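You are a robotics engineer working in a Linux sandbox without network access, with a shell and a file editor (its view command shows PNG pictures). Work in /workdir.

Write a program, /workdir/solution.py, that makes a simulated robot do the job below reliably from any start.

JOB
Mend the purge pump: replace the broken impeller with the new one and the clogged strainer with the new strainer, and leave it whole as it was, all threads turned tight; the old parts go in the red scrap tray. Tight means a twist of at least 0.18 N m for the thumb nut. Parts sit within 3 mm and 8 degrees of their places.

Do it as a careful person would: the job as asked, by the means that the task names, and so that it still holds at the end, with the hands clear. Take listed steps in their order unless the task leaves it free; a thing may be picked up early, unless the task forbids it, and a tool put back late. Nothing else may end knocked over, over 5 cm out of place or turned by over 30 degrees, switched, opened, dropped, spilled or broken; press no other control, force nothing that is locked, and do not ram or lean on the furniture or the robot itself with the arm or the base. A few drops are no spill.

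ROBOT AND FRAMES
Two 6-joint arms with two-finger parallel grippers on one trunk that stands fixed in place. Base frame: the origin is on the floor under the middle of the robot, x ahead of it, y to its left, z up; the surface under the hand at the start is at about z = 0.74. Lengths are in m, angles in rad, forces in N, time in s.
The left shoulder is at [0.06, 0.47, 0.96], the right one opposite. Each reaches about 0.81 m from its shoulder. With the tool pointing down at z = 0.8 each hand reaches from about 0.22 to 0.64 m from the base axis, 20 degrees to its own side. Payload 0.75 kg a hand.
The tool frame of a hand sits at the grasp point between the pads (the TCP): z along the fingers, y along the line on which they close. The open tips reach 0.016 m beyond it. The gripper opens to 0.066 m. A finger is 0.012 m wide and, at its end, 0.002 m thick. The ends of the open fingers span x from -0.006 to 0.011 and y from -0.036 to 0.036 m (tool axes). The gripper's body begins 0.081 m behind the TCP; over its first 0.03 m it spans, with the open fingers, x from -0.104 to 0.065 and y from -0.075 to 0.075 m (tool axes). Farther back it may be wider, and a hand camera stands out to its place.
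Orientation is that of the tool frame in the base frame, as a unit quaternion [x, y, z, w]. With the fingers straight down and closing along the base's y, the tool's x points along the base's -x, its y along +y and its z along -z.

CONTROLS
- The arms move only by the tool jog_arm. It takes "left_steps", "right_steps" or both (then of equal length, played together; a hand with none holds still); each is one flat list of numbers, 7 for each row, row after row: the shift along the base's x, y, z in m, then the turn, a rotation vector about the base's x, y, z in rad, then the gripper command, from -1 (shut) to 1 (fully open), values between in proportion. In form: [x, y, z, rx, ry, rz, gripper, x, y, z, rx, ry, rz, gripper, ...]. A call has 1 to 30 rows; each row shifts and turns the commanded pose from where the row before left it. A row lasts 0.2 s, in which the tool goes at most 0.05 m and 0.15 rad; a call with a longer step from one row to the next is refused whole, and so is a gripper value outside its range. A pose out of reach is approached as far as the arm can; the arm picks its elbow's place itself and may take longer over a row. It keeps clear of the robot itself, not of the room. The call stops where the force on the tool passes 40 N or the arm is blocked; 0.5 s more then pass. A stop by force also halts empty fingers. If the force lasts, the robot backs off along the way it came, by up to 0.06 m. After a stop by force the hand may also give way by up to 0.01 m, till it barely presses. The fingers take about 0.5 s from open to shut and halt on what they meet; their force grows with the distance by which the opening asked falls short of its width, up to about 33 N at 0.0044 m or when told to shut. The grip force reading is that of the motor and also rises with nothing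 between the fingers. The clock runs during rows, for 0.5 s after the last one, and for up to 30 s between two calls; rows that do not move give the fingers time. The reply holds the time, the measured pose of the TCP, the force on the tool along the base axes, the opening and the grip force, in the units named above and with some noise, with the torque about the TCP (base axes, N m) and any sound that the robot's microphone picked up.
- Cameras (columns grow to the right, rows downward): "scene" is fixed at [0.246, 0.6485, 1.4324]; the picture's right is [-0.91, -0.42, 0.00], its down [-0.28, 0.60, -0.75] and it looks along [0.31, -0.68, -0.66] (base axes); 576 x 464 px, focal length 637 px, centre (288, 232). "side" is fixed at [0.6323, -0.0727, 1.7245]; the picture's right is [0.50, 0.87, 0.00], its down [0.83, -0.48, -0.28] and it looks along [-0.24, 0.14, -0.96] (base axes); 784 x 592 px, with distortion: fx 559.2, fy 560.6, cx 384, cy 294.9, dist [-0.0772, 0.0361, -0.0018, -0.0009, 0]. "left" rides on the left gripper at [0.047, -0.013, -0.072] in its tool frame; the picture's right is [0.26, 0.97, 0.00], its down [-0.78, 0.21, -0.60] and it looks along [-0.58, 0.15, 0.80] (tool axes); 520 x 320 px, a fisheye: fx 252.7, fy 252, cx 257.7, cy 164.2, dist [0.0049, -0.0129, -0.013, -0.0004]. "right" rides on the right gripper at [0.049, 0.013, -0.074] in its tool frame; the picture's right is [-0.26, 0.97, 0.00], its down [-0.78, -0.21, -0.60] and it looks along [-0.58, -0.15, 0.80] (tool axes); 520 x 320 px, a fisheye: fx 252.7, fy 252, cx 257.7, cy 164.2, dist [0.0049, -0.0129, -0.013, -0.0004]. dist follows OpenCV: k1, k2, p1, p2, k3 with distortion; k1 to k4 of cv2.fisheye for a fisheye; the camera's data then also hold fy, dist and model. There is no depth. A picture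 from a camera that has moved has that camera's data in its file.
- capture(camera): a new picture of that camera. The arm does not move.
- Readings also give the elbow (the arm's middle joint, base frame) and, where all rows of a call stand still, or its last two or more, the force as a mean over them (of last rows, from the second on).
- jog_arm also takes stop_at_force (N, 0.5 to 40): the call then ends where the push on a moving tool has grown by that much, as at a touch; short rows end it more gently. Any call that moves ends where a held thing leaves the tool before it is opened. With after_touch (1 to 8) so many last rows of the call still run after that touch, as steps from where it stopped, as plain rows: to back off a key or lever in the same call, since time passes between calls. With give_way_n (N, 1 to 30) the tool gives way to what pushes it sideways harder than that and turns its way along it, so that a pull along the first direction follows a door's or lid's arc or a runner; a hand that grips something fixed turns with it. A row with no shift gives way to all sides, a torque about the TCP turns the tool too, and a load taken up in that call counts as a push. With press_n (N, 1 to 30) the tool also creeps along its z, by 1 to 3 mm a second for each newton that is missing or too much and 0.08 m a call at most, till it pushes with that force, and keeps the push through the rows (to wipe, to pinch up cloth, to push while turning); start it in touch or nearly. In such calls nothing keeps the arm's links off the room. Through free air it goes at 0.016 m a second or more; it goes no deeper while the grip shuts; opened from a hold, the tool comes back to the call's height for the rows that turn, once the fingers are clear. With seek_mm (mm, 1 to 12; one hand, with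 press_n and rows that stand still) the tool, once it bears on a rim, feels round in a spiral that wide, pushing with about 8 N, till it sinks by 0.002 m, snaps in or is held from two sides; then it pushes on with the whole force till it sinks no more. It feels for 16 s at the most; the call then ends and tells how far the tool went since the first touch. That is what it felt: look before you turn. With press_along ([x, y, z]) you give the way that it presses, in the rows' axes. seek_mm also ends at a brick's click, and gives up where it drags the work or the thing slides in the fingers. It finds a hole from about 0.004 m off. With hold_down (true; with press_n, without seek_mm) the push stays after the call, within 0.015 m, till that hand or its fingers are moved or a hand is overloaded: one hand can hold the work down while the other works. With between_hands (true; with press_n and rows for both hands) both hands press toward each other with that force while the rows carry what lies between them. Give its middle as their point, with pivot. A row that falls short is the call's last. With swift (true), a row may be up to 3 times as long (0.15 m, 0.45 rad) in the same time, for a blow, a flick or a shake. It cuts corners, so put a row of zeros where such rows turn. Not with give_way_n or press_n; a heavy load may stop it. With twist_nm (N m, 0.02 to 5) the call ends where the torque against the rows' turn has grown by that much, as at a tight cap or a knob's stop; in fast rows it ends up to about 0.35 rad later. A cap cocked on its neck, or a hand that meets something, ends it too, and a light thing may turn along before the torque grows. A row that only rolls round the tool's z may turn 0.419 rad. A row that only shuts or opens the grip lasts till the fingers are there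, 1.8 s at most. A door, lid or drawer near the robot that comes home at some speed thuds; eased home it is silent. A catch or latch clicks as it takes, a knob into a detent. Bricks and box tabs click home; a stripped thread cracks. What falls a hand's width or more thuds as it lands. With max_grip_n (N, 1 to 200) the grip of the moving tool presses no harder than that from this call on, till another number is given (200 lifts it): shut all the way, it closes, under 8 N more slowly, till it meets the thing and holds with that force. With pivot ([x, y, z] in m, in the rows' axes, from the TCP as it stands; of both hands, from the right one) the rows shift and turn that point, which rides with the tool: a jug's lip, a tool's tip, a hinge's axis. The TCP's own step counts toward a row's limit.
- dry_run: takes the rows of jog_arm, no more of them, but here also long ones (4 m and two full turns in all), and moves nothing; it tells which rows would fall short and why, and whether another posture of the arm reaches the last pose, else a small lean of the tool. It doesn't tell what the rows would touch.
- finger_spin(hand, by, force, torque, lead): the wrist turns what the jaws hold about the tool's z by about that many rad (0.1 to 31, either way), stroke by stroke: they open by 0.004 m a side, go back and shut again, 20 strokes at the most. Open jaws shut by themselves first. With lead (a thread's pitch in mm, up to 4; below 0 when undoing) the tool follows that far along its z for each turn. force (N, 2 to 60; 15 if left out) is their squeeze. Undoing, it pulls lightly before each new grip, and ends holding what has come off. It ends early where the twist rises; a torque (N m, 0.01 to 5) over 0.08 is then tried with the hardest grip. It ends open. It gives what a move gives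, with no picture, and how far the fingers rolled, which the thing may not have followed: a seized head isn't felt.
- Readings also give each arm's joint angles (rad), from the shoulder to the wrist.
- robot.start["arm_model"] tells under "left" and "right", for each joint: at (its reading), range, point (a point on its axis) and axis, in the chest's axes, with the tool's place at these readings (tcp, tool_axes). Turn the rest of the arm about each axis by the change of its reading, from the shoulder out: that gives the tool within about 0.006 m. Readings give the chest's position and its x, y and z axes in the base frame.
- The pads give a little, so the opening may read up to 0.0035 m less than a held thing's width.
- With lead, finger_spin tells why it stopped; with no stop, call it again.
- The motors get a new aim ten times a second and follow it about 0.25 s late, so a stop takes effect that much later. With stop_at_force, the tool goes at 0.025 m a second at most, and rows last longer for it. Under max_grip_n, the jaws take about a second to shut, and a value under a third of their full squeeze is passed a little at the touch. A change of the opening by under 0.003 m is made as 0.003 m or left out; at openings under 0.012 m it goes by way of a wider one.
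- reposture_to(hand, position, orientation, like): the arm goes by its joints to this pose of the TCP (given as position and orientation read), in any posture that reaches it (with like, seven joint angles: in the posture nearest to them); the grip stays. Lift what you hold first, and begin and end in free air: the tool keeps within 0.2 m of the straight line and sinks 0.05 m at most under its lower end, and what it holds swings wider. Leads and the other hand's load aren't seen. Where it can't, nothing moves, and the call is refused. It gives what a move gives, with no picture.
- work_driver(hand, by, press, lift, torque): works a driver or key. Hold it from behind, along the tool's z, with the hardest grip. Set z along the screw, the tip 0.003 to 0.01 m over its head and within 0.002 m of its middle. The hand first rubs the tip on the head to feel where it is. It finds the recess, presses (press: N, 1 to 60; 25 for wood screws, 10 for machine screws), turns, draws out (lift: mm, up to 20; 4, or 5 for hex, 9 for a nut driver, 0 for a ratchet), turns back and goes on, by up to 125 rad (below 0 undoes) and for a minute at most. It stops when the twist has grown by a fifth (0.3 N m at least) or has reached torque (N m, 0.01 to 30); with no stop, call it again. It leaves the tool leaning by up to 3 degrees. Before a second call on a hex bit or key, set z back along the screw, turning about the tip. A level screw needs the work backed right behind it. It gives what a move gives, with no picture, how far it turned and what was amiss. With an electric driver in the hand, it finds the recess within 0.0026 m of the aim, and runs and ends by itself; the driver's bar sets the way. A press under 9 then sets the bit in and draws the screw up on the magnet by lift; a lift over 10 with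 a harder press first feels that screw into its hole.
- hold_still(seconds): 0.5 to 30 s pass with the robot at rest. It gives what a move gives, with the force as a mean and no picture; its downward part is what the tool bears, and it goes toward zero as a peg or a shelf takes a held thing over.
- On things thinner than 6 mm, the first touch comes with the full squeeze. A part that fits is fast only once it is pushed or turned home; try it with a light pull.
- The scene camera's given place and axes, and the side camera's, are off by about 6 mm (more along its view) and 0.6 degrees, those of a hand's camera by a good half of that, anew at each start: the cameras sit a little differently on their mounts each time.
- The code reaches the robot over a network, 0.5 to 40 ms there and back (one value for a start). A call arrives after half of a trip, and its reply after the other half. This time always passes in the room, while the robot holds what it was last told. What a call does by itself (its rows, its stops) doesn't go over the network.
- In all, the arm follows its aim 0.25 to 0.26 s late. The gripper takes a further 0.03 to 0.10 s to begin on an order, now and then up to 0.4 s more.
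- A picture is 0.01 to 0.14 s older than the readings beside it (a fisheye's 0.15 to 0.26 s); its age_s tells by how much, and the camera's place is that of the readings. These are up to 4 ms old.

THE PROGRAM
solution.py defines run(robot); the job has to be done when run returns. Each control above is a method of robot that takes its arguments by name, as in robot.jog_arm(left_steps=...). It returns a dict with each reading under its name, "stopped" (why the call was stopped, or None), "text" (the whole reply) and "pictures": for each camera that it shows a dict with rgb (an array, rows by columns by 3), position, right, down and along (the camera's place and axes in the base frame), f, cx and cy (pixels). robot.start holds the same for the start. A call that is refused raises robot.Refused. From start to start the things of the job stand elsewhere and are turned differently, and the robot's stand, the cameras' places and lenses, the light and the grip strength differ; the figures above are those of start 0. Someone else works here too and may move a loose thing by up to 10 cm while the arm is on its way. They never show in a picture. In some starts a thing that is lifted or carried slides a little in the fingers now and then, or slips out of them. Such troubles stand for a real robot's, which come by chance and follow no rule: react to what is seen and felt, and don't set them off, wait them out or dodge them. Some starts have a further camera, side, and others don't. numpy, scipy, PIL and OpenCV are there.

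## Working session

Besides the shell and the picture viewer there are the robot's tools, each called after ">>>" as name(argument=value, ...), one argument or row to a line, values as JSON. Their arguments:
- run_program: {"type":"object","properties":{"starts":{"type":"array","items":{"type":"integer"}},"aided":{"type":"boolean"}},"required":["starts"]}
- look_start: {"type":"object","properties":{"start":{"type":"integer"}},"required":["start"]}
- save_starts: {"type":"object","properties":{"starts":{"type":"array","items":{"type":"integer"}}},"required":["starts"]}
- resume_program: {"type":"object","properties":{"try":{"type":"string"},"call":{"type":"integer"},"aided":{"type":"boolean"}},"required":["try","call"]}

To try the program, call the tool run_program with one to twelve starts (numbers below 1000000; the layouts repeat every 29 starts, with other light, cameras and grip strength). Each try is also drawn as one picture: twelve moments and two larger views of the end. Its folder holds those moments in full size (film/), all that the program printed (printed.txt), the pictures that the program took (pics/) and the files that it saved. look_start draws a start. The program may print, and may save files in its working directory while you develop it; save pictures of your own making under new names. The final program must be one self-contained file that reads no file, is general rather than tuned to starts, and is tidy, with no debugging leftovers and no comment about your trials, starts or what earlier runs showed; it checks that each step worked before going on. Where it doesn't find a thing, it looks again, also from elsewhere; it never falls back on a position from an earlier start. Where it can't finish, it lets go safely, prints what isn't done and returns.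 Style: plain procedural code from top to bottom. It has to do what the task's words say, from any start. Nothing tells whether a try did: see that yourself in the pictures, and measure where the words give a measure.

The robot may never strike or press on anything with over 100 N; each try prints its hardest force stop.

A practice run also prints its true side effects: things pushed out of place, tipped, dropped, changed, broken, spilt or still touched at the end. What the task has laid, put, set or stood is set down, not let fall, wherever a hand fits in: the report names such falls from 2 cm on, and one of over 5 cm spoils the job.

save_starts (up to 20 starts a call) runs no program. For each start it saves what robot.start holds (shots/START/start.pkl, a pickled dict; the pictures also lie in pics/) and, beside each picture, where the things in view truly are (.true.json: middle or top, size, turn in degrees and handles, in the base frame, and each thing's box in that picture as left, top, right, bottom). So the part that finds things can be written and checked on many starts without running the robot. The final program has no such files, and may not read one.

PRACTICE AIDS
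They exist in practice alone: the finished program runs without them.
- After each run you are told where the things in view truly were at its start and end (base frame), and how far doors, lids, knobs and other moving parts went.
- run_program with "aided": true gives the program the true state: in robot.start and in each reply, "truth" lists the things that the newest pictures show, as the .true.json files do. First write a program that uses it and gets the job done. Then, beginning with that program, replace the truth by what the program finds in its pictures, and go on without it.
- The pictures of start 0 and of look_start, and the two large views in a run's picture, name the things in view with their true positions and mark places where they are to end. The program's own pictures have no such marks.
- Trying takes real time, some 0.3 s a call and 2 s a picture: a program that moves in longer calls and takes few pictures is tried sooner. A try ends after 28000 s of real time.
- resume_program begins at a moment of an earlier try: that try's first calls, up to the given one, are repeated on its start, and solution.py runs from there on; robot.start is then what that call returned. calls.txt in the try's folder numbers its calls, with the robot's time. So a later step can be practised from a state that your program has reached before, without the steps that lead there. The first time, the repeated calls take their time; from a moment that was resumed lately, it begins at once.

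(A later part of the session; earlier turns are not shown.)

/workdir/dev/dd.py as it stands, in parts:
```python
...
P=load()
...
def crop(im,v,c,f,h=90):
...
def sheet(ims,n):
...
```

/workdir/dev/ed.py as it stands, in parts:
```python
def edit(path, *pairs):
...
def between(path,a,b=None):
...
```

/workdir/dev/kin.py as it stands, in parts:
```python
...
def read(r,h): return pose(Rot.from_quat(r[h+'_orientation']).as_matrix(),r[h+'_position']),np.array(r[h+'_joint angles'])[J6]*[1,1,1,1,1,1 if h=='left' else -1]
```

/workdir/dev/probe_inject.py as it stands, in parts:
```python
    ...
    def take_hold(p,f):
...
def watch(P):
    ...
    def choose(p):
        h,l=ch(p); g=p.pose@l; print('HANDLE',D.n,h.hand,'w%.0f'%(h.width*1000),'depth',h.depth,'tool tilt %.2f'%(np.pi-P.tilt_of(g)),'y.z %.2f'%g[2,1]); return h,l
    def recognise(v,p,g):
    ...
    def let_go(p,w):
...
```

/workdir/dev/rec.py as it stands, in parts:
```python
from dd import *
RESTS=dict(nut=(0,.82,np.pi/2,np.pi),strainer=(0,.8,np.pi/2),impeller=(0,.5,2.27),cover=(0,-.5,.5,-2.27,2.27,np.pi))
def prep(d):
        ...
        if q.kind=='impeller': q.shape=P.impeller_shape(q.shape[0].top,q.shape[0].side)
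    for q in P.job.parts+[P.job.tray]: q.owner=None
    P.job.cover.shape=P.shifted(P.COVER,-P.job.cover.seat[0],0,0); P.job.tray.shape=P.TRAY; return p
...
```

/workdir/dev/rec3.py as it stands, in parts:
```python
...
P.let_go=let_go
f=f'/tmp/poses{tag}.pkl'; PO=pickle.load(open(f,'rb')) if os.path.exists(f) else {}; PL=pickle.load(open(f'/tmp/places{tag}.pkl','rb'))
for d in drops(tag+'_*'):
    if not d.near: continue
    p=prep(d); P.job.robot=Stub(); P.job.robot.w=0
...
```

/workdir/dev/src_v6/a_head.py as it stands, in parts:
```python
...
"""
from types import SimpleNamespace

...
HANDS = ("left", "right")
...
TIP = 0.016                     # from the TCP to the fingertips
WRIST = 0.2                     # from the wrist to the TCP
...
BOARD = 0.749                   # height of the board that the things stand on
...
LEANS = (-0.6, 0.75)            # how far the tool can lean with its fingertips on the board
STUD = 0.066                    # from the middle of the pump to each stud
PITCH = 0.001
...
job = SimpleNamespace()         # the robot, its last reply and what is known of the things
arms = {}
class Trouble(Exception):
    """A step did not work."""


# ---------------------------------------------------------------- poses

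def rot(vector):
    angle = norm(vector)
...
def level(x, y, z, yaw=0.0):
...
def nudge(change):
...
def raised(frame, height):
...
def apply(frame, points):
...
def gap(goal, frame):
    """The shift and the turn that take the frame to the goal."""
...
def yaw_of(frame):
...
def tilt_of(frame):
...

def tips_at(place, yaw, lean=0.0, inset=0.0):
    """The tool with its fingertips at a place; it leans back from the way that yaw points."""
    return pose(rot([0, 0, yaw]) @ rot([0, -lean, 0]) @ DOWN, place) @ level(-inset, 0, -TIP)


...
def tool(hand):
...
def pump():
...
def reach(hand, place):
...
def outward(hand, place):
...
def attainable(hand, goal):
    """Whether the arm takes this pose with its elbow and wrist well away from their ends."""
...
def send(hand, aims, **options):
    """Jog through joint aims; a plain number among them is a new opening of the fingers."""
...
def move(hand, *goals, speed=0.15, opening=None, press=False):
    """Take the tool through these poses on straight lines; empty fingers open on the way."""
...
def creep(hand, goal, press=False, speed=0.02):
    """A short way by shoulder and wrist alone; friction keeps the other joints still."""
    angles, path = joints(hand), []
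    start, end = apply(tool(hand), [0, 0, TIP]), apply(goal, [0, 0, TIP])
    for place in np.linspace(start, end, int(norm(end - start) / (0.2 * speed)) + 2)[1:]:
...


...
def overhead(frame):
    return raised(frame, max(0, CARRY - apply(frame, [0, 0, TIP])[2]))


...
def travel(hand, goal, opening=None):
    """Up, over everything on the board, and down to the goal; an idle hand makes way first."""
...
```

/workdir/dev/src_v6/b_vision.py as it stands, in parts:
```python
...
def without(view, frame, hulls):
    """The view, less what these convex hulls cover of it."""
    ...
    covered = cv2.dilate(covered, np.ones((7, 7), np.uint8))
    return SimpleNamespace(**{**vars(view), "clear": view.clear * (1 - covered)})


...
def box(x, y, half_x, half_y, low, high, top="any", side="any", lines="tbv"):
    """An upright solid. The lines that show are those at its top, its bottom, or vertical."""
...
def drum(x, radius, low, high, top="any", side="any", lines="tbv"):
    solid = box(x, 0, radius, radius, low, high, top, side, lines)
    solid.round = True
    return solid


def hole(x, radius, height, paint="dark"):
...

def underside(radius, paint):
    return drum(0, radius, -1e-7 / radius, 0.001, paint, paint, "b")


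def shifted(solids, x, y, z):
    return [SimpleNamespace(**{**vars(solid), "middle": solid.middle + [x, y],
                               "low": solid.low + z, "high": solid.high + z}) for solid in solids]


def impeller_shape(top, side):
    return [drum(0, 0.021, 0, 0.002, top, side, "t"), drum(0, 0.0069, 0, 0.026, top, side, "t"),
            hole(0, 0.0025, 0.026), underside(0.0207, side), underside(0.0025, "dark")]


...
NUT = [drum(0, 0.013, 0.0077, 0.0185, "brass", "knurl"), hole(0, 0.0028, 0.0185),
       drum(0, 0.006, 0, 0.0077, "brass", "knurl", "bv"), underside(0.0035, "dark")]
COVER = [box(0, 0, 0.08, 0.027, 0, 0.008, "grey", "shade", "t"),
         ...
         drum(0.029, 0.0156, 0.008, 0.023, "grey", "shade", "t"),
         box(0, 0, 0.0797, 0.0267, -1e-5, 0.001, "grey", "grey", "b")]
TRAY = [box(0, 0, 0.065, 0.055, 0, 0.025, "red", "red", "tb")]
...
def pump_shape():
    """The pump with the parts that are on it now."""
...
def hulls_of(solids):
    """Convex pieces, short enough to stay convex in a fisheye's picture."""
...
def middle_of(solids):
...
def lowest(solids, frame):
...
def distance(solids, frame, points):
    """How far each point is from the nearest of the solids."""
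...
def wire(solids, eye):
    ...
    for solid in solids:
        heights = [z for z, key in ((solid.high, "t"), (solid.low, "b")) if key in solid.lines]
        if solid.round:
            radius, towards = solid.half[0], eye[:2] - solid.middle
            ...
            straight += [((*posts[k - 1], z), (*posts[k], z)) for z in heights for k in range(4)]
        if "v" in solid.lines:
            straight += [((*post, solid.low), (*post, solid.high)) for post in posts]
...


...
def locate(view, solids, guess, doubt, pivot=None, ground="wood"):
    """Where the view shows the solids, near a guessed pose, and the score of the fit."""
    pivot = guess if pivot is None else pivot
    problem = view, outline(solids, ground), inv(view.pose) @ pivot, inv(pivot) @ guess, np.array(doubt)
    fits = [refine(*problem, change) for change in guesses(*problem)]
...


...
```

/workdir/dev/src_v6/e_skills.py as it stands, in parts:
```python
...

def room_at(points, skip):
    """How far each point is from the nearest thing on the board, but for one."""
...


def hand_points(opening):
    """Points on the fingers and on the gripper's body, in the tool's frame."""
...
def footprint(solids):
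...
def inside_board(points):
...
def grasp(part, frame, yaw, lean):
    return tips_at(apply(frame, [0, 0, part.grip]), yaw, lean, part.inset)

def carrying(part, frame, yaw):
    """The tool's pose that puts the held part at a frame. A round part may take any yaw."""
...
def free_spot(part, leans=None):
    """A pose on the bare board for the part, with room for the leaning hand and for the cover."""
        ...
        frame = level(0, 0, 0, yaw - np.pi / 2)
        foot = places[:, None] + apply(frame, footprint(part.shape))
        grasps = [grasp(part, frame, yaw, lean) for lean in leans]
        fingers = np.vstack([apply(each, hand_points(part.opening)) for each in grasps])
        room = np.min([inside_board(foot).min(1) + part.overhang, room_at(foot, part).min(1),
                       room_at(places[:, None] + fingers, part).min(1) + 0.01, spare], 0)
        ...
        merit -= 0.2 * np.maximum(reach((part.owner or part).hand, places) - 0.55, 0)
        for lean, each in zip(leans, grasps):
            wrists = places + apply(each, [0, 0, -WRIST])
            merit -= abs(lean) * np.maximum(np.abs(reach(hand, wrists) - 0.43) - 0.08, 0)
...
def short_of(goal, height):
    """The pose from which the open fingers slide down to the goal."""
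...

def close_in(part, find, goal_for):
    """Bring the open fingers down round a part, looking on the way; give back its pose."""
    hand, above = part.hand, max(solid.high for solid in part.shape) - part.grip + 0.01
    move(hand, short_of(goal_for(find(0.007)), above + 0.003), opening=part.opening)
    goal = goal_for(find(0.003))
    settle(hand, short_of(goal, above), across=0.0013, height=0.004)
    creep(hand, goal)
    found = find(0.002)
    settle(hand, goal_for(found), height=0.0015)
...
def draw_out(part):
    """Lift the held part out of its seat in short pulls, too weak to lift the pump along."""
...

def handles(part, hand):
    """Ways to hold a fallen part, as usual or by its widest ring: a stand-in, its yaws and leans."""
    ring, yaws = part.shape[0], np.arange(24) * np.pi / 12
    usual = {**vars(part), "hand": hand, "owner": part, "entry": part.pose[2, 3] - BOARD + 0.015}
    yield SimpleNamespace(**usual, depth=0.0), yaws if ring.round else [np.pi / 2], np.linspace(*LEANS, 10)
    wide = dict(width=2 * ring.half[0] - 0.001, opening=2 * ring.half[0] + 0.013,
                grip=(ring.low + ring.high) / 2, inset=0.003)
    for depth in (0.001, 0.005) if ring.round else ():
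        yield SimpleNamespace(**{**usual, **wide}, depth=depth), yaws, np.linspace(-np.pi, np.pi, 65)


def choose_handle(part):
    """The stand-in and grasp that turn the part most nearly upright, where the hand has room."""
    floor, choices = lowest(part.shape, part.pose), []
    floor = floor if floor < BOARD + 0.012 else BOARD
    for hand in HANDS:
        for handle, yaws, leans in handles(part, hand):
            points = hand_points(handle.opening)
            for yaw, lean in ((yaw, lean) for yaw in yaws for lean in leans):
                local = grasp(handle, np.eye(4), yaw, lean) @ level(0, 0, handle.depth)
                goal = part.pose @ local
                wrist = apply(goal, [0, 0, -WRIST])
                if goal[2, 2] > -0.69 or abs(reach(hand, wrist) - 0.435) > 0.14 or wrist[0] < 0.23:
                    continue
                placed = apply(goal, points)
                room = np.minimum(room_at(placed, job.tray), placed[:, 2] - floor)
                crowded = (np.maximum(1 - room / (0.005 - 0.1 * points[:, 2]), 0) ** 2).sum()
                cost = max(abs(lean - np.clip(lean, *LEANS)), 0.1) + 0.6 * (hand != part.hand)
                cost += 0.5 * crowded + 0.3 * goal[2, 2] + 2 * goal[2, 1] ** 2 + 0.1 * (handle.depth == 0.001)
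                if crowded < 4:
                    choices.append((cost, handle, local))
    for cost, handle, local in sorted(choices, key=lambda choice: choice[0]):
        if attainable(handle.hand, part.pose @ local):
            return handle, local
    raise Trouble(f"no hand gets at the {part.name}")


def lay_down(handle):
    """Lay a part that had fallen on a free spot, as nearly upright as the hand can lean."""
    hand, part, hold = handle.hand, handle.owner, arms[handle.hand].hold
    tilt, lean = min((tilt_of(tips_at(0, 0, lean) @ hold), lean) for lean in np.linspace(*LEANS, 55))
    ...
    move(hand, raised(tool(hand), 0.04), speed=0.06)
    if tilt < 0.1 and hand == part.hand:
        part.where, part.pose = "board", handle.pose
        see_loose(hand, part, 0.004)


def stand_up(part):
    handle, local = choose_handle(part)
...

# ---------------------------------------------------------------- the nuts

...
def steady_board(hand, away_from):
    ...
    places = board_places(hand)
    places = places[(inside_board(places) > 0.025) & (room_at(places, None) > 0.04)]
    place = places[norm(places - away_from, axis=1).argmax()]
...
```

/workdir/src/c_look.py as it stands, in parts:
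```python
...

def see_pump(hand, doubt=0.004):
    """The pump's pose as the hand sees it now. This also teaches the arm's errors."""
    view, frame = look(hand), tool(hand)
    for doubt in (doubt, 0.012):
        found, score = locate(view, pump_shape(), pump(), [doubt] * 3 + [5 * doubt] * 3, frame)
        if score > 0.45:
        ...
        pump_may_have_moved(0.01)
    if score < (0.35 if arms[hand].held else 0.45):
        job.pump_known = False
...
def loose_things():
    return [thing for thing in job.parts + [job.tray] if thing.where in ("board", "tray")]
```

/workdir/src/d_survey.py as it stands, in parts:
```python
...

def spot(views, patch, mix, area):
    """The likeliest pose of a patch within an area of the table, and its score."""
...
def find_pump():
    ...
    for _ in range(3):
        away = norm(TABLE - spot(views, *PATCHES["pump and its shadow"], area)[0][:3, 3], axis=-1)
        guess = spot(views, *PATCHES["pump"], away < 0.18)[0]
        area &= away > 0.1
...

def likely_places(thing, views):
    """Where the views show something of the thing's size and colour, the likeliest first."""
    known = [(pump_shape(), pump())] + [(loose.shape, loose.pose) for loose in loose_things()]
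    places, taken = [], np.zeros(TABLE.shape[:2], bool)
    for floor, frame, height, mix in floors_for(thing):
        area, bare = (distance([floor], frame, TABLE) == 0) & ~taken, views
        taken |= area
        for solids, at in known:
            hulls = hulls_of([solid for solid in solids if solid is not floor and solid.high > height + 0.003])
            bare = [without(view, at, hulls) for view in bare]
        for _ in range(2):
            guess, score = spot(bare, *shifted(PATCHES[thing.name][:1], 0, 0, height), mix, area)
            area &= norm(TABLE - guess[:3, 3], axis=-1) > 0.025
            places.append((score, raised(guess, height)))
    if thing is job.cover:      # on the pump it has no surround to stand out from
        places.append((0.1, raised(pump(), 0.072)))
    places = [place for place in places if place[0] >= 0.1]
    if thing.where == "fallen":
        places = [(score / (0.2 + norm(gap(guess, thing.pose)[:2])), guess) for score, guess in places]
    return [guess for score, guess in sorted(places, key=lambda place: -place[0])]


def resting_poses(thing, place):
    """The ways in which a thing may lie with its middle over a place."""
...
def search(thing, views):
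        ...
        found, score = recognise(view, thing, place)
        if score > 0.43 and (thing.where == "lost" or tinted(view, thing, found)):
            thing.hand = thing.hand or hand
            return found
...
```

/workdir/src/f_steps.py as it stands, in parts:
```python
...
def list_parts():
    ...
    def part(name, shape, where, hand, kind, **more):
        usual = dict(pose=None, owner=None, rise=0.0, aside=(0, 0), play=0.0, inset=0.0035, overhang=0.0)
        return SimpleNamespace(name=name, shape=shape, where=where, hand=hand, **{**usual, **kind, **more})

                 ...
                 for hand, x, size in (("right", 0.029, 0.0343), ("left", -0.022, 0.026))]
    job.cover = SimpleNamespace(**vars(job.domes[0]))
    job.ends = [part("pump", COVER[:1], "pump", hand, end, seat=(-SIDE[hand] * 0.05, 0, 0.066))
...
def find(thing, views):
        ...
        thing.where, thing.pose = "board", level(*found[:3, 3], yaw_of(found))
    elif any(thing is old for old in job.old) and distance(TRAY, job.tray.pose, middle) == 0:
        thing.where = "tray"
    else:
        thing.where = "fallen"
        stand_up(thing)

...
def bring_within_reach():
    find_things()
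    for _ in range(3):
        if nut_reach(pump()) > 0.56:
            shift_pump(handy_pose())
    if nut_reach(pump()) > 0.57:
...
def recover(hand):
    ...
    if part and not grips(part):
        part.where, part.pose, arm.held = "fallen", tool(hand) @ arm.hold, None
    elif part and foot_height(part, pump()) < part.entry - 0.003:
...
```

View /workdir/dev/show.png

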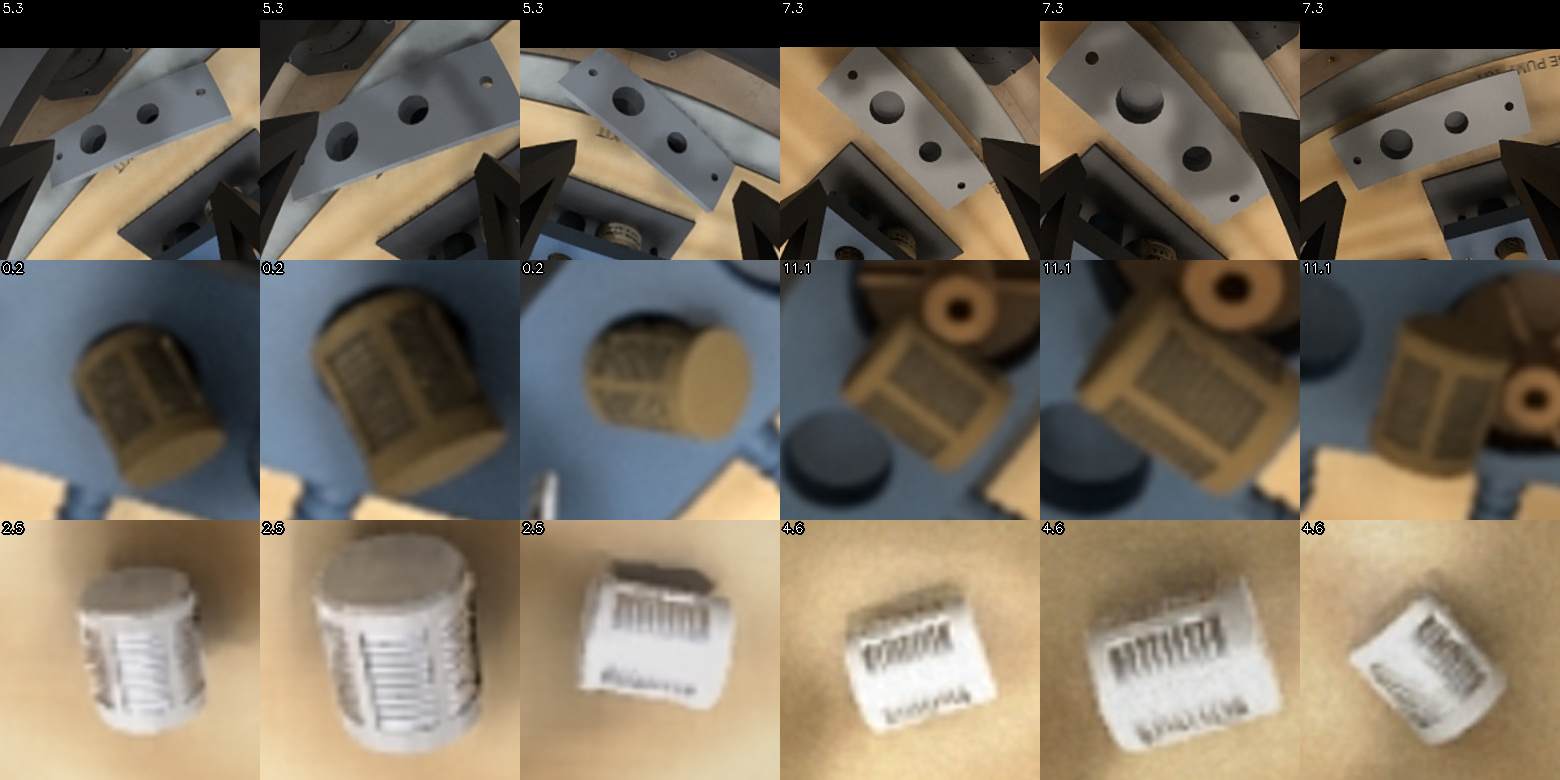

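```bash
cd /workdir && python3 - <<'E'
import sys; sys.path.insert(0,'dev')
from ed import *
edit('a_head.py',('''    """A step did not work."""
''','''    """A step did not work."""


def altered(record, **changes):
    return SimpleNamespace(**{**vars(record), **changes})
'''))
edit('b_vision.py',
('return SimpleNamespace(**{**vars(view), "clear": view.clear * (1 - covered)})','return altered(view, clear=view.clear * (1 - covered))'),
('''    solid = box(x, 0, radius, radius, low, high, top, side, lines)
    solid.round = True
    return solid
''','''    return altered(box(x, 0, radius, radius, low, high, top, side, lines), round=True)
'''),
('''def underside(radius, paint):
    return drum(0, radius, -1e-7 / radius, 0.001, paint, paint, "b")
''','''def hole_beneath(x, radius):
    return drum(x, radius, -1e-5, 0.001, "dark", "dark", "")
'''),
('''    return [SimpleNamespace(**{**vars(solid), "middle": solid.middle + [x, y],
                               "low": solid.low + z, "high": solid.high + z}) for solid in solids]
''','''    return [altered(solid, middle=solid.middle + [x, y], low=solid.low + z, high=solid.high + z)
            for solid in solids]
'''),
('hole(0, 0.0025, 0.026), underside(0.0207, side), underside(0.0025, "dark")]','hole(0, 0.0025, 0.026), hole_beneath(0, 0.0025)]'),
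('underside(0.0035, "dark")]','hole_beneath(0, 0.0035)]'),
('''         box(0, 0, 0.0797, 0.0267, -1e-5, 0.001, "grey", "grey", "b")]''','''         hole_beneath(-0.022, 0.009), hole_beneath(0.029, 0.013)]'''),
('''        heights = [z for z, key in ((solid.high, "t"), (solid.low, "b")) if key in solid.lines]
''','''        lines = solid.lines + "b" * int(eye[2] < solid.low)
        heights = [z for z, key in ((solid.high, "t"), (solid.low, "b")) if key in lines]
'''),
('if "v" in solid.lines:','if "v" in lines:'),
('''    pivot = guess if pivot is None else pivot
''','''    if abs(guess[2, 2]) < 0.3:      # the light falls on the side of a thing that lies
        solids = [altered(solid, top=solid.side, side=solid.top) for solid in solids]
    pivot = guess if pivot is None else pivot
'''))
edit('c_look.py',('''    view, frame = look(hand), tool(hand)
    for doubt in (doubt, 0.012):''','''    view, frame = look(hand), tool(hand)
    least = 0.35 if arms[hand].held or doubt < 0.004 else 0.42
    for doubt in (doubt, 0.012):'''),('if score < (0.35 if arms[hand].held else 0.45):','if score < least:'),('def see_pump(hand, doubt=0.004):','def see_pump(hand, doubt):'))
E
grep -n "see_pump(" src/*.py | cut -c1-110; sed -i 's/cover=(0,-.5,.5,-2.27,2.27,np.pi)/cover=(0,-2.27,2.27,np.pi)/' dev/rec.py
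cd dev; cat > /tmp/y.py <<'E'
import sys; sys.path.insert(0,'/workdir/dev')
from rec import *
ims=[]
for run,ns,name,c in(('025_start201',(432,482,485,507,511,539,542,564,589),'new strainer',(.488,.046)),('025_start200',(343,345,375),'cover',(.291,-.091))):
    restore(P,None,f'/workdir/runs/{run}/state_3.pkl'); F=fits(run); p=prep(types.SimpleNamespace(part=[q for q in P.job.parts if q.name==name][0]))
    for n in ns:
        f=[f for f in F if f['n']==n][0]; v=view(P,f); g=P.raised(f['pivot'],-.01) if f['who']!='see_fallen' else P.level(*c,P.BOARD)
        if abs(g[2,3]-P.BOARD)<1e-6: g[2,3]=P.BOARD
        T,s=P.recognise(v,p,g); m=P.apply(T,P.middle_of(p.shape)); print(n,'%.2f t%d'%(s,np.degrees(P.tilt_of(T))),mm(m)); k=2.5 if name!='cover' else 1.2
        ims.append(crop(draw(P,v,p.shape,T,k),v,m,k,130))
sheet(ims,6)
E
python3 /tmp/y.py & python3 rec2.py 024 | grep -v False; wait
```

```text
src/c_look.py:68:def see_pump(hand, doubt):
src/c_look.py:105:    found = see_pump(nut.hand, 0.003)
src/d_survey.py:111:        see_pump(hand, 0.011)
src/e_skills.py:144:    return close_in(part, lambda doubt: seat_of(part, see_pump(part.hand, doubt)),
src/e_skills.py:220:    found, aside = see_pump(hand, 0.006), np.eye(4)
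src/e_skills.py:223:        found, aside = see_pump(hand, 0.002), level(0.001 * x, 0.001 * y, 0)
src/e_skills.py:227:        found = see_pump(hand, 0.002)
src/e_skills.py:453:    see_pump(hand, 0.007)
432 0.46 t90 488.3 51.6 761.7
482 0.54 t90 488.4 51.9 761.5
485 0.52 t90 489.3 51.8 760.3
507 0.50 t90 488.5 52.2 761.3
511 0.44 t47 385.6 -20.1 835.4
539 0.54 t89 488.7 51.7 761.3
542 0.61 t89 489.1 52.4 758.8
564 0.51 t89 489.0 51.8 761.4
589 0.52 t89 489.6 50.9 761.9
343 0.71 t179 295.2 -94.0 761.3
345 0.72 t179 295.4 -94.1 760.8
375 0.72 t179 295.8 -94.5 761.0
0.2   clogged strainer t49  ->  47 0.58 e [0 4 3] G-1.2 0.01 0.08 True
0.3   new impeller     t0   ->   0 0.79 e [-1  4 -1] G0.0 -0.15 -0.25 True
      false 0.67 G-0.4 -0.20 -0.34 True
0.4   new impeller     t0   ->   0 0.84 e [-1  4  0] G-0.1 -0.14 -0.25 True
10.1  broken impeller  t0   ->   0 0.78 e [4 2 0] G-0.7 0.09 0.06 True
10.3  new impeller     t0   ->   0 0.74 e [3 0 0] G-0.1 -0.14 -0.25 True
10.4  new strainer     t0   ->   1 0.75 e [ 5  0 -1] G0.2 -0.14 -0.23 True
11.1  clogged strainer t86  ->  79 0.65 e [ 4  2 -3] G-0.7 -0.03 -0.04 True
11.2  broken impeller  t0   ->   6 0.66 e [-2  6 16] G-0.9 0.06 0.00 True
11.3  broken impeller  t0   ->   0 0.76 e [ 1  2 -2] G-0.8 0.11 0.05 True
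2.1   broken impeller  t8   ->   8 0.81 e [-1  1 -2] G-1.3 0.16 0.15 True
2.3   new impeller     t0   ->   0 0.69 e [-1 -1  0] G0.2 -0.13 -0.22 True
2.4   new impeller     t0   ->   0 0.73 e [-1 -1  0] G0.0 -0.14 -0.23 True
2.5   new strainer     t90  ->  90 0.62 e [-1  3 -2] G-0.1 -0.11 -0.22 True
29.1  clogged strainer t10  ->   9 0.77 e [-3  2 -2] G-0.7 0.11 0.12 True
29.2  new impeller     t0   ->   0 0.67 e [-3  3  0] G0.0 -0.08 -0.25 True
29.3  new impeller     t0   ->   0 0.68 e [-4  3  0] G-0.0 -0.07 -0.25 True
29.4  new strainer     t180 ->   0 0.58 e [ 1  3 -2] G0.0 -0.13 -0.22 True
4.1   broken impeller  t131 -> 130 0.64 e [4 1 2] G-0.7 0.15 0.19 True
4.2   clogged strainer t180 ->   2 0.74 e [ 7  3 -5] G-0.8 0.05 0.15 True
4.3   new impeller     t0   ->   0 0.76 e [5 0 1] G-0.2 -0.12 -0.23 True
4.4   new impeller     t0   ->   0 0.78 e [3 1 0] G-0.1 -0.11 -0.23 True
4.5   new strainer     t0   ->   1 0.74 e [ 4  0 -1] G0.3 -0.14 -0.27 True
4.6   new strainer     t90  ->  89 0.63 e [4 1 0] G0.3 -0.13 -0.26 True
```

View /workdir/dev/show.png

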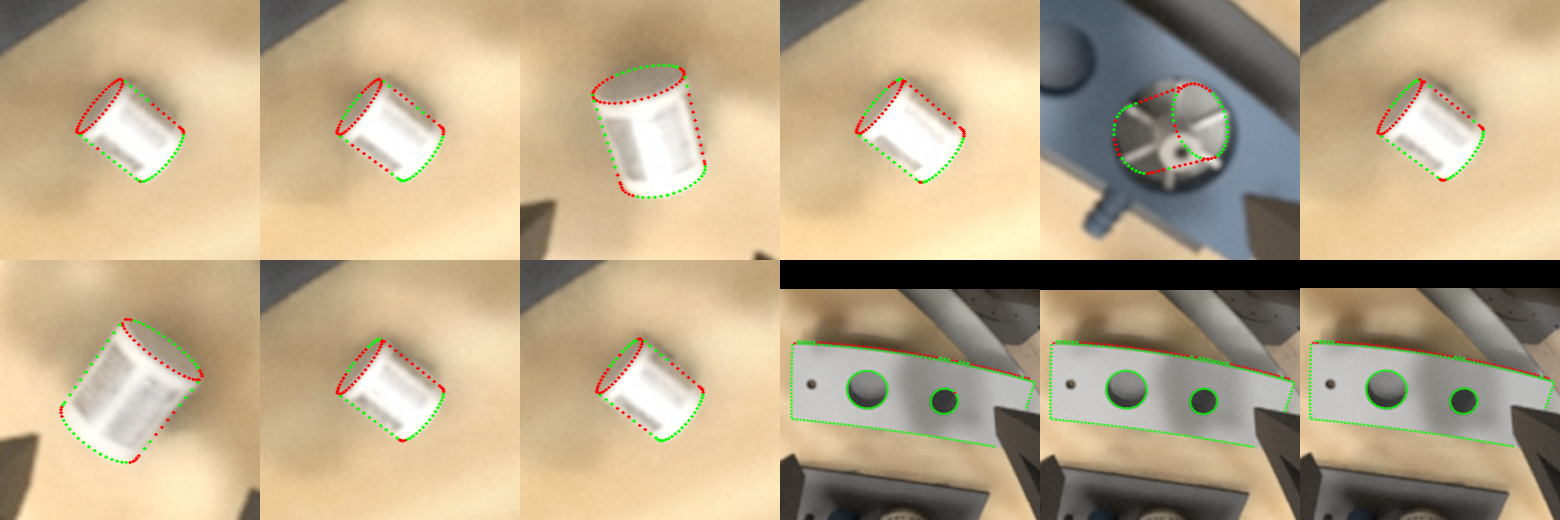

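```bash
cd /workdir && python3 - <<'E'
import sys; sys.path.insert(0,'dev')
from ed import *
edit('c_look.py',('''if thing.where in ("board", "tray")]
''','''if thing.where in ("board", "tray")]


def known_shapes():
    return [(pump_shape(), pump())] + [(thing.shape, thing.pose) for thing in loose_things()]
'''))
edit('d_survey.py',
(between('d_survey.py','def likely_places','def resting_poses'),'''def likely_places(thing, views):
    """Where the views show something of the thing's size and colour, the likeliest first."""
    places, taken = [], np.zeros(TABLE.shape[:2], bool)
    for floor, frame, height, mix in floors_for(thing):
        area, bare = (distance([floor], frame, TABLE) == 0) & ~taken, views
        taken |= area
        for solids, at in known_shapes():
            above = [solid for solid in solids if solid is not floor and solid.high > height + 0.003]
            bare = [without(view, at, hulls_of(above)) for view in bare]
        for _ in range(2):
            guess, score = pick_out(bare, *shifted(PATCHES[thing.name][:1], 0, 0, height), mix, area)
            area &= norm(TABLE - guess[:3, 3], axis=-1) > 0.025
            if score > 0.1:
                places.append((score, raised(guess, height)))
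    if thing is job.cover:      # on the pump it has no surround to stand out from
        places.append((0.1, raised(pump(), 0.072)))
    if thing.where == "fallen":
        places = [(score / (0.2 + norm(gap(guess, thing.pose)[:2])), guess) for score, guess in places]
    return [guess for score, guess in sorted(places, key=lambda place: -place[0])]


'''),
('def spot(views','def pick_out(views'),('norm(TABLE - spot(views, *PATCHES["pump and its shadow"], area)[0][:3, 3], axis=-1)\n        guess = spot(','norm(TABLE - guess[:3, 3], axis=-1)\n        guess = pick_out('),
('''    for _ in range(3):
        away =''','''    for _ in range(3):
        guess = pick_out(views, *PATCHES["pump and its shadow"], area)[0]
        away ='''),
('''        if score > 0.43 and (thing.where == "lost" or tinted(view, thing, found)):
''','''        for solids, frame in known_shapes():
            alike = [solid for solid in solids if solid.top == thing.shape[0].top]
            view = without(view, frame, hulls_of(alike))
        if score > 0.43 if thing.where == "lost" else score > 0.38 and tinted(view, thing, found):
'''))
edit('e_skills.py',
(between('e_skills.py','def room_at','def hand_points'),'''def room_at(points, *ignored):
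    """How far each point is from the nearest thing on the board. The tray's walls always count."""
    room = distance(pump_shape(), pump(), points)
    for thing in loose_things():
        if not any(thing is each for each in ignored):
            room = np.minimum(room, distance(thing.shape, thing.pose, points))
    return np.minimum(room, distance(TRAY_WALLS, job.tray.pose, points))


'''),('room_at(places, None)','room_at(places)'),
('''    return tips_at(apply(frame, [0, 0, part.grip]), yaw, lean, part.inset)''','''    return tips_at(apply(frame, [0, 0, part.grip]), yaw, lean) @ level(-part.inset, 0, part.depth)'''),
('''        foot = places[:, None] + apply(frame, footprint(part.shape))
        grasps = [grasp(part, frame, yaw, lean) for lean in leans]''','''        base = places[:, None] + apply(frame, footprint(part.shape))
        grasps = [grasp(part, frame, yaw_of(frame) + part.turn, lean) for lean in leans]'''),
('inside_board(foot).min(1) + part.overhang, room_at(foot, part)','inside_board(base).min(1) + part.overhang, room_at(base, part)'),
('''        for lean, each in zip(leans, grasps):
''','''        merit -= np.cos(yaw_of(grasps[0]) - outward(hand, places.T)) < -0.55
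        for lean, each in zip(leans, grasps):
'''),
('def close_in(part, find, goal_for)','def close_in(part, see, goal_for)'),('find(0.007)','see(0.007)'),('find(0.003)','see(0.003)'),('find(0.002)','see(0.002)'),
(between('e_skills.py','def handles','# ---------------------------------------------------------------- the nuts'),'''def handles(part, hand):
    """Ways to hold a fallen part, each a stand-in for it with its yaws and leans:
    as usual, a round part by its widest ring, and the upturned cover across either end."""
    body, yaws = part.shape[0], np.arange(24) * np.pi / 12
    usual = altered(part, hand=hand, owner=part, entry=part.pose[2, 3] - BOARD + 0.015)
    yield usual, yaws if body.round else [part.turn], np.linspace(*LEANS, 10)
    wide = altered(usual, width=2 * body.half[1] - 0.001, opening=2 * body.half[1] + 0.012,
                   grip=(body.low + body.high) / 2, depth=0.005)
    if body.round:
        for depth in (0.001, 0.005):
            yield altered(wide, depth=depth), yaws, np.linspace(-np.pi, np.pi, 65)
        return
    for side, turn in product((-1, 1), (0, np.pi)):
        x = body.middle[0] - 0.071 * side
        end = altered(wide, kind="end", turn=turn, shape=shifted(part.shape, -x, 0, 0),
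                      pose=part.pose @ level(x, 0, 0))
        yield end, [turn], side * np.cos(turn) * np.linspace(2.4, 2.7, 7)


def choose_handle(part):
    """The stand-in and grasp that turn the part most nearly upright, where the hand has room."""
    floor, choices = lowest(part.shape, part.pose), []
    floor = floor if floor < BOARD + 0.012 else BOARD
    for handle, yaws, leans in [each for hand in HANDS for each in handles(part, hand)]:
        points = hand_points(handle.opening)
        for yaw, lean in product(yaws, leans):
            goal = handle.pose @ grasp(handle, np.eye(4), yaw, lean)
            wrist = apply(goal, [0, 0, -WRIST])
            if goal[2, 2] > -0.69 or abs(reach(handle.hand, wrist) - 0.435) > 0.14 or wrist[0] < 0.23:
                continue
            placed = apply(goal, points)
            room = np.minimum(room_at(placed, part, job.tray), placed[:, 2] - floor)
            crowded = (np.maximum(1 - room / (0.005 - 0.1 * points[:, 2]), 0) ** 2).sum()
            cost = max(abs(lean - np.clip(lean, *LEANS)), 0.1) + 0.6 * (handle.hand != part.hand)
            cost += 0.5 * crowded + 0.3 * goal[2, 2] + 2 * goal[2, 1] ** 2
            if crowded < 4:
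                choices.append((cost + 0.1 * (handle.depth == 0.001), handle, goal))
    for cost, handle, goal in sorted(choices, key=lambda choice: choice[0]):
        if attainable(handle.hand, goal):
            return handle, goal
    raise Trouble(f"no hand gets at the {part.name}")


def tip_over(end, place, lean):
    """Stand the cover's far end on the board, and lower the held end like the page of a book."""
    length, yaw = 2.1 * end.shape[0].middle[0], yaw_of(place) + end.turn
    frames = [place @ pose(rot([0, np.sign(length) * STEEP * share, 0]), [length, 0, -0.003 * share])
              @ level(-length, 0, 0) for share in np.linspace(1, 0.03, 9)]
    goals = [grasp(end, frame, yaw, lean * tilt_of(frame) / STEEP) for frame in frames]
    travel(end.hand, raised(grasp(end, frames[0], yaw, 0), 0.06))
    move(end.hand, raised(goals[0], 0.03))
    move(end.hand, *goals, speed=0.04, press=True)


def lay_down(handle):
    """Lay a part that had fallen on a free spot, as nearly upright as the hand can lean."""
    hand, part, hold = handle.hand, handle.owner, arms[handle.hand].hold
    tilt, lean = min((tilt_of(tips_at(0, 0, lean) @ hold), lean) for lean in np.linspace(*LEANS, 55))
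    move(hand, raised(overhead(tool(hand)), 0.075 * (handle.kind == "end")), speed=0.1)
    move(hand, tips_at(fingertips(tool(hand)), yaw_of(tool(hand))))
    if handle.kind == "end":
        tip_over(handle, free_spot(handle, [lean, 0]), lean + np.sign(lean) * (tilt - STEEP))
    else:
        place = free_spot(handle, LEANS if tilt > 0.3 else [lean, 0])
        goal = grasp(handle, place, yaw_of(place) + handle.turn, lean)
        height = goal[2, 3] + BOARD - min(lowest(part.shape, goal @ hold), fingertips(goal)[2] - 0.004)
        travel(hand, raised(goal, height - goal[2, 3] + 0.015))
        for _ in range(2):
            creep(hand, raised(tool(hand), height - tool(hand)[2, 3] - 0.001), press=True)
    let_go(handle, "board")
    move(hand, raised(tool(hand), 0.04), speed=0.06)
    if tilt < 0.1 and hand == part.hand:
        part.where, part.pose = "board", handle.pose
        see_loose(hand, part, 0.004)
    else:
        part.pose = handle.pose


def stand_up(part):
    handle, goal = choose_handle(part)
    local = inv(handle.pose) @ goal
    travel(handle.hand, short_of(goal, 0.03) @ level(0, 0, -0.025), handle.opening)
    found = close_in(handle, lambda doubt: see_fallen(handle, doubt), lambda frame: frame @ local)
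    take_hold(handle, found)
    part.where = "fallen"
    draw_out(handle)
    lay_down(handle)


'''))
edit('e_skills.py',('''    if tilt < 0.1 and hand == part.hand:
        part.where, part.pose = "board", handle.pose
        see_loose(hand, part, 0.004)
    else:
        part.pose = handle.pose
''','''    part.pose = handle.pose
    if tilt < 0.1 and hand == part.hand:
        part.where = "board"
        see_loose(hand, part, 0.004)
'''))
edit('a_head.py',('from types import','from itertools import product\nfrom types import'),
('''def tips_at(place, yaw, lean=0.0, inset=0.0):''','def tips_at(place, yaw, lean=0.0):'),(''' @ level(-inset, 0, -TIP)
''',''' @ level(0, 0, -TIP)


def fingertips(frame):
    return apply(frame, [0, 0, TIP])
'''),('apply(tool(hand), [0, 0, TIP]), apply(goal, [0, 0, TIP])','fingertips(tool(hand)), fingertips(goal)'),('CARRY - apply(frame, [0, 0, TIP])[2]','CARRY - fingertips(frame)[2]'),
('STUD = 0.066 ','STEEP = 1.3                     # from this tilt the cover, stood on one end, comes down upright\nSTUD = 0.066 '))
edit('f_steps.py',('''        usual = dict(pose=None, owner=None, rise=0.0, aside=(0, 0), play=0.0, inset=0.0035, overhang=0.0)
''','''        usual = dict(pose=None, owner=None, rise=0.0, aside=(0, 0), play=0.0, overhang=0.0,
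                     inset=0.0035, depth=0.0, turn=np.pi / 2)
'''),('''    elif any(thing is old for old in job.old) and distance(TRAY, job.tray.pose, middle) == 0:
        thing.where = "tray"
    else:
        thing.where = "fallen"
''','''    else:
        scrapped = any(thing is old for old in job.old) and distance(TRAY, job.tray.pose, middle) == 0
        thing.where = "tray" if scrapped else "fallen"
'''),('SimpleNamespace(**vars(job.domes[0]))','altered(job.domes[0])'),
('''        part.where, part.pose, arm.held = "fallen", tool(hand) @ arm.hold, None''','''        part, arm.held = part.owner or part, None
        part.where, part.pose = "fallen", tool(hand) @ arm.hold'''))
E
sed -i 's/q.owner=None/q.owner=None; q.depth=0.; q.turn=np.pi\/2/; s/P\.spot/P.pick_out/g' dev/rec.py
sed -i 's/g=p.pose@l;/g=l;/' dev/rec3.py dev/probe_inject.py
sed -i "s/    if not d.near: continue/    if not d.near or sys.argv[2:] and sys.argv[2] not in d.name: continue/" dev/rec3.py
python3 - <<'E'
import pickle
p=pickle.load(open('/tmp/poses023.pkl','rb')); [p.pop(k) for k in('5.3','7.3')]; pickle.dump(p,open('/tmp/poses023.pkl','wb'))
E
python3 dev/names.py; cd dev; python3 rec3.py 023 cover;  python3 rec3.py 024 strainer
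```

```text
unused {'run'}
cast undefined set() unused set() shadows {'flat'}
outline undefined set() unused set() shadows {'other'}
locate undefined set() unused set() shadows {'fit'}
calibrate undefined set() unused {'eye'} shadows {'fit'}
recognise undefined set() unused set() shadows {'fit'}
[(508, 109), (1050, 112), (1330, 106), (1581, 106), (1592, 107), (1674, 110)]
1.3   cover            t0   at 369.0 3.0 z826 in pump [3. 1.] tray 133 left 0.56
   handle left w26 depth 0.0 tool tilt 0.01 y.z -0.00 0s release tilt 0.02 low 2.5 at 324.0 274.7 
   J5 0.59..1.39 J4 0.05 roll 1.72 elbow 1.04 room 1.3 board
5.3   cover            t130 at 253.0 64.0 z763 in pump [  -4. -131.] tray 247 left 0.45
TROUBLE no hand gets at the cover
7.3   cover            t180 at 295.0 -30.0 z760 in pump [  67. -101.] tray 159 left 0.55
   handle left w53 depth 0.005 tool tilt 0.74 y.z -0.00 0s release tilt 2.37 low -103.5 at 506.9 357.0 
   J5 0.43..1.47 J4 1.75 roll 2.55 elbow 1.13 room -1.8 fallen
9.3   cover            t0   at 413.0 -12.0 z826 in pump [1. 4.] tray 204 right 0.58
   handle right w34 depth 0.0 tool tilt 0.01 y.z -0.00 0s release tilt 0.02 low 3.5 at 377.8 -263.9 
   J5 0.72..1.48 J4 0.04 roll 0.56 elbow 0.80 room 0.0 board
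0.2   clogged strainer t49  at 393.0 -19.0 z822 in pump [29.  3.] tray 121 right 0.56
   handle right w23 depth 0.005 tool tilt 0.10 y.z 0.09 1s release tilt 0.12 low 3.3 at 338.2 -171.5 
   J5 0.82..1.56 J4 1.24 roll 2.32 elbow 0.73 room 2.4 fallen
10.4  new strainer     t0   at 419.0 -42.0 z829 in pump [ 41. -12.] tray 119 left 0.63
   handle left w23 depth 0.0 tool tilt 0.30 y.z -0.02 1s release tilt 0.02 low 5.0 at 372.7 176.9 
   J5 1.13..1.59 J4 0.21 roll 2.55 elbow 0.65 room 0.7 board
11.1  clogged strainer t86  at 410.0 4.0 z826 in pump [-1.  3.] tray 204 right 0.59
   handle right w23 depth 0.001 tool tilt 0.26 y.z 0.25 0s release tilt 0.63 low 4.4 at 285.6 -107.5 
   J5 1.10..1.61 J4 0.87 roll 2.34 elbow 0.64 room 0.0 fallen
2.5   new strainer     t90  at 440.0 -6.0 z761 in pump [-49. 104.] tray 50 left 0.61
   handle left w23 depth 0.001 tool tilt 0.28 y.z -0.26 0s release tilt 0.87 low 5.5 at 340.2 118.0 
   J5 0.85..1.58 J4 0.46 roll 1.86 elbow 0.66 room 2.8 fallen
29.1  clogged strainer t10  at 373.0 12.0 z829 in pump [-1. -0.] tray 157 right 0.57
   handle right w23 depth 0.005 tool tilt 0.03 y.z 0.00 1s release tilt 0.02 low 3.4 at 359.9 -211.3 
   J5 0.51..1.60 J4 0.10 roll 0.85 elbow 0.65 room 1.7 board
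29.4  new strainer     t180 at 418.0 -117.0 z763 in pump [136.  -8.] tray 68 right 0.50
   handle right w23 depth 0.0 tool tilt 0.01 y.z 0.00 1s release tilt 0.00 low 5.1 at 400.0 -181.0 
   J5 0.91..1.34 J4 0.03 roll 0.23 elbow 1.22 room 1.6 board
4.2   clogged strainer t180 at 419.0 -11.0 z829 in pump [ 5. 19.] tray 145 right 0.58
   handle right w23 depth 0.005 tool tilt 0.14 y.z 0.01 1s release tilt 0.01 low 6.6 at 302.7 -13.1 
   J5 0.98..1.60 J4 0.11 roll 0.68 elbow 0.65 room 0.8 board
4.5   new strainer     t0   at 364.0 173.0 z763 in pump [-171.  -57.] tray 325 left 0.43
   handle left w23 depth 0.0 tool tilt 0.02 y.z -0.00 1s release tilt 0.01 low 4.7 at 382.8 177.0 
   J5 0.84..1.39 J4 0.02 roll 2.35 elbow 1.60 room 0.0 board
4.6   new strainer     t90  at 376.0 207.0 z761 in pump [-206.  -49.] tray 356 left 0.41
   handle left w23 depth 0.005 tool tilt 0.59 y.z -0.00 0s release tilt 0.23 low 3.7 at 370.3 177.0 
   J5 0.68..1.39 J4 1.25 roll 2.30 elbow 1.72 room 2.5 fallen
```

```bash
cd /workdir && cat >> /tmp/chk.py <<'E'
E
python3 - <<'E'
s=open('/workdir/dev/rec3.py').read()
s=s.replace("f=f'/tmp/poses","""mv=P.move
def move(h,*g,**k):
    if len(g)>5: T=g[0]@P.arms[h].hold; print('\\n  arc start tilt %.2f low %.1f'%(P.tilt_of(T),1000*(P.lowest(P.arms[h].held.shape,T)-P.BOARD)),[mm(P.fingertips(x)) for x in g[::4]],'far end',mm(P.apply(T,[2.1*P.arms[h].held.shape[0].middle[0],0,0])))
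    mv(h,*g,**k)
P.move=move
f=f'/tmp/poses""",1); open('/workdir/dev/rec3.py','w').write(s)
E
cd dev; python3 rec3.py 023 cover | grep -A3 "^7.3"; cd ..
cat > dev/probe_tumble.py <<'E'
import sys; sys.path.insert(0,'/workdir/dev')
from wrap import *
from probe_inject import watch
def main(P,robot):
    k=int(os.getcwd().split('start')[-1]); R=np.random.default_rng(k); j=P.job; watch(P)
    P.begin(robot); P.carry_out('find',P.get_bearings); P.carry_out('reach',P.bring_within_reach)
    def drop(part,mode,done):
        if not done:
            P.fetch(part); h=part.hand
            if mode=='cover': g=P.overhead(P.carrying(part,P.seat_of(part,P.pump())@P.level(0,R.choice([-1,1])*R.uniform(.026,.034),0),0))
            elif mode=='pump': f=P.pump()@P.level(R.uniform(-.05,.05),R.choice([-1,1])*.03,0); g=P.overhead(P.carrying(part,f,P.outward(h,f[:3,3])))
            else:
                f=P.free_spot(part); a=R.uniform(0,7); g=P.overhead(P.carrying(part,f,P.outward(h,f[:3,3])))@P.nudge(np.r_[0,0,0,.3*np.cos(a),.3*np.sin(a),0])
            P.travel(h,g); done.append(1)
            print('INJECT',part.name,mm((P.tool(h)@P.arms[h].hold)[:3,3])); P.send(h,[part.width+.008]); P.send(h,[0.0]); raise P.Trouble('injected')
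        done.append(1)
        if len(done)>5: raise RuntimeError('gave up')
        P.lay_aside(part)
    plan=[(j.nuts[0],'board'),(j.nuts[1],''),(j.cover,'cover'),(j.nuts[1],'board')] if k%3 else [(j.new[1],'board'),(j.new[0],'pump'),(j.nuts[1],'board'),(j.new[1],'board')]
    for part,mode in plan:
        if j.reply['time']>950: break
        if not(P.carry_out(part.name,drop,part,mode,[]) if mode else P.carry_out(part.name,P.lay_aside,part)): break
def run(robot): probe(robot,main)
E
cp dev/probe_tumble.py solution.py
```

```text
7.3   cover            t180 at 295.0 -30.0 z760 in pump [  67. -101.] tray 159 left 0.55
   handle left w53 depth 0.005 tool tilt 0.74 y.z -0.00 0s 
  arc start tilt 1.30 low -4.9 ['504.6 235.9 891.6', '506.2 314.7 840.8', '506.9 351.1 753.8'] far end 503.8 206.2 746.0
release tilt 2.37 low -103.5 at 506.9 357.0 
```

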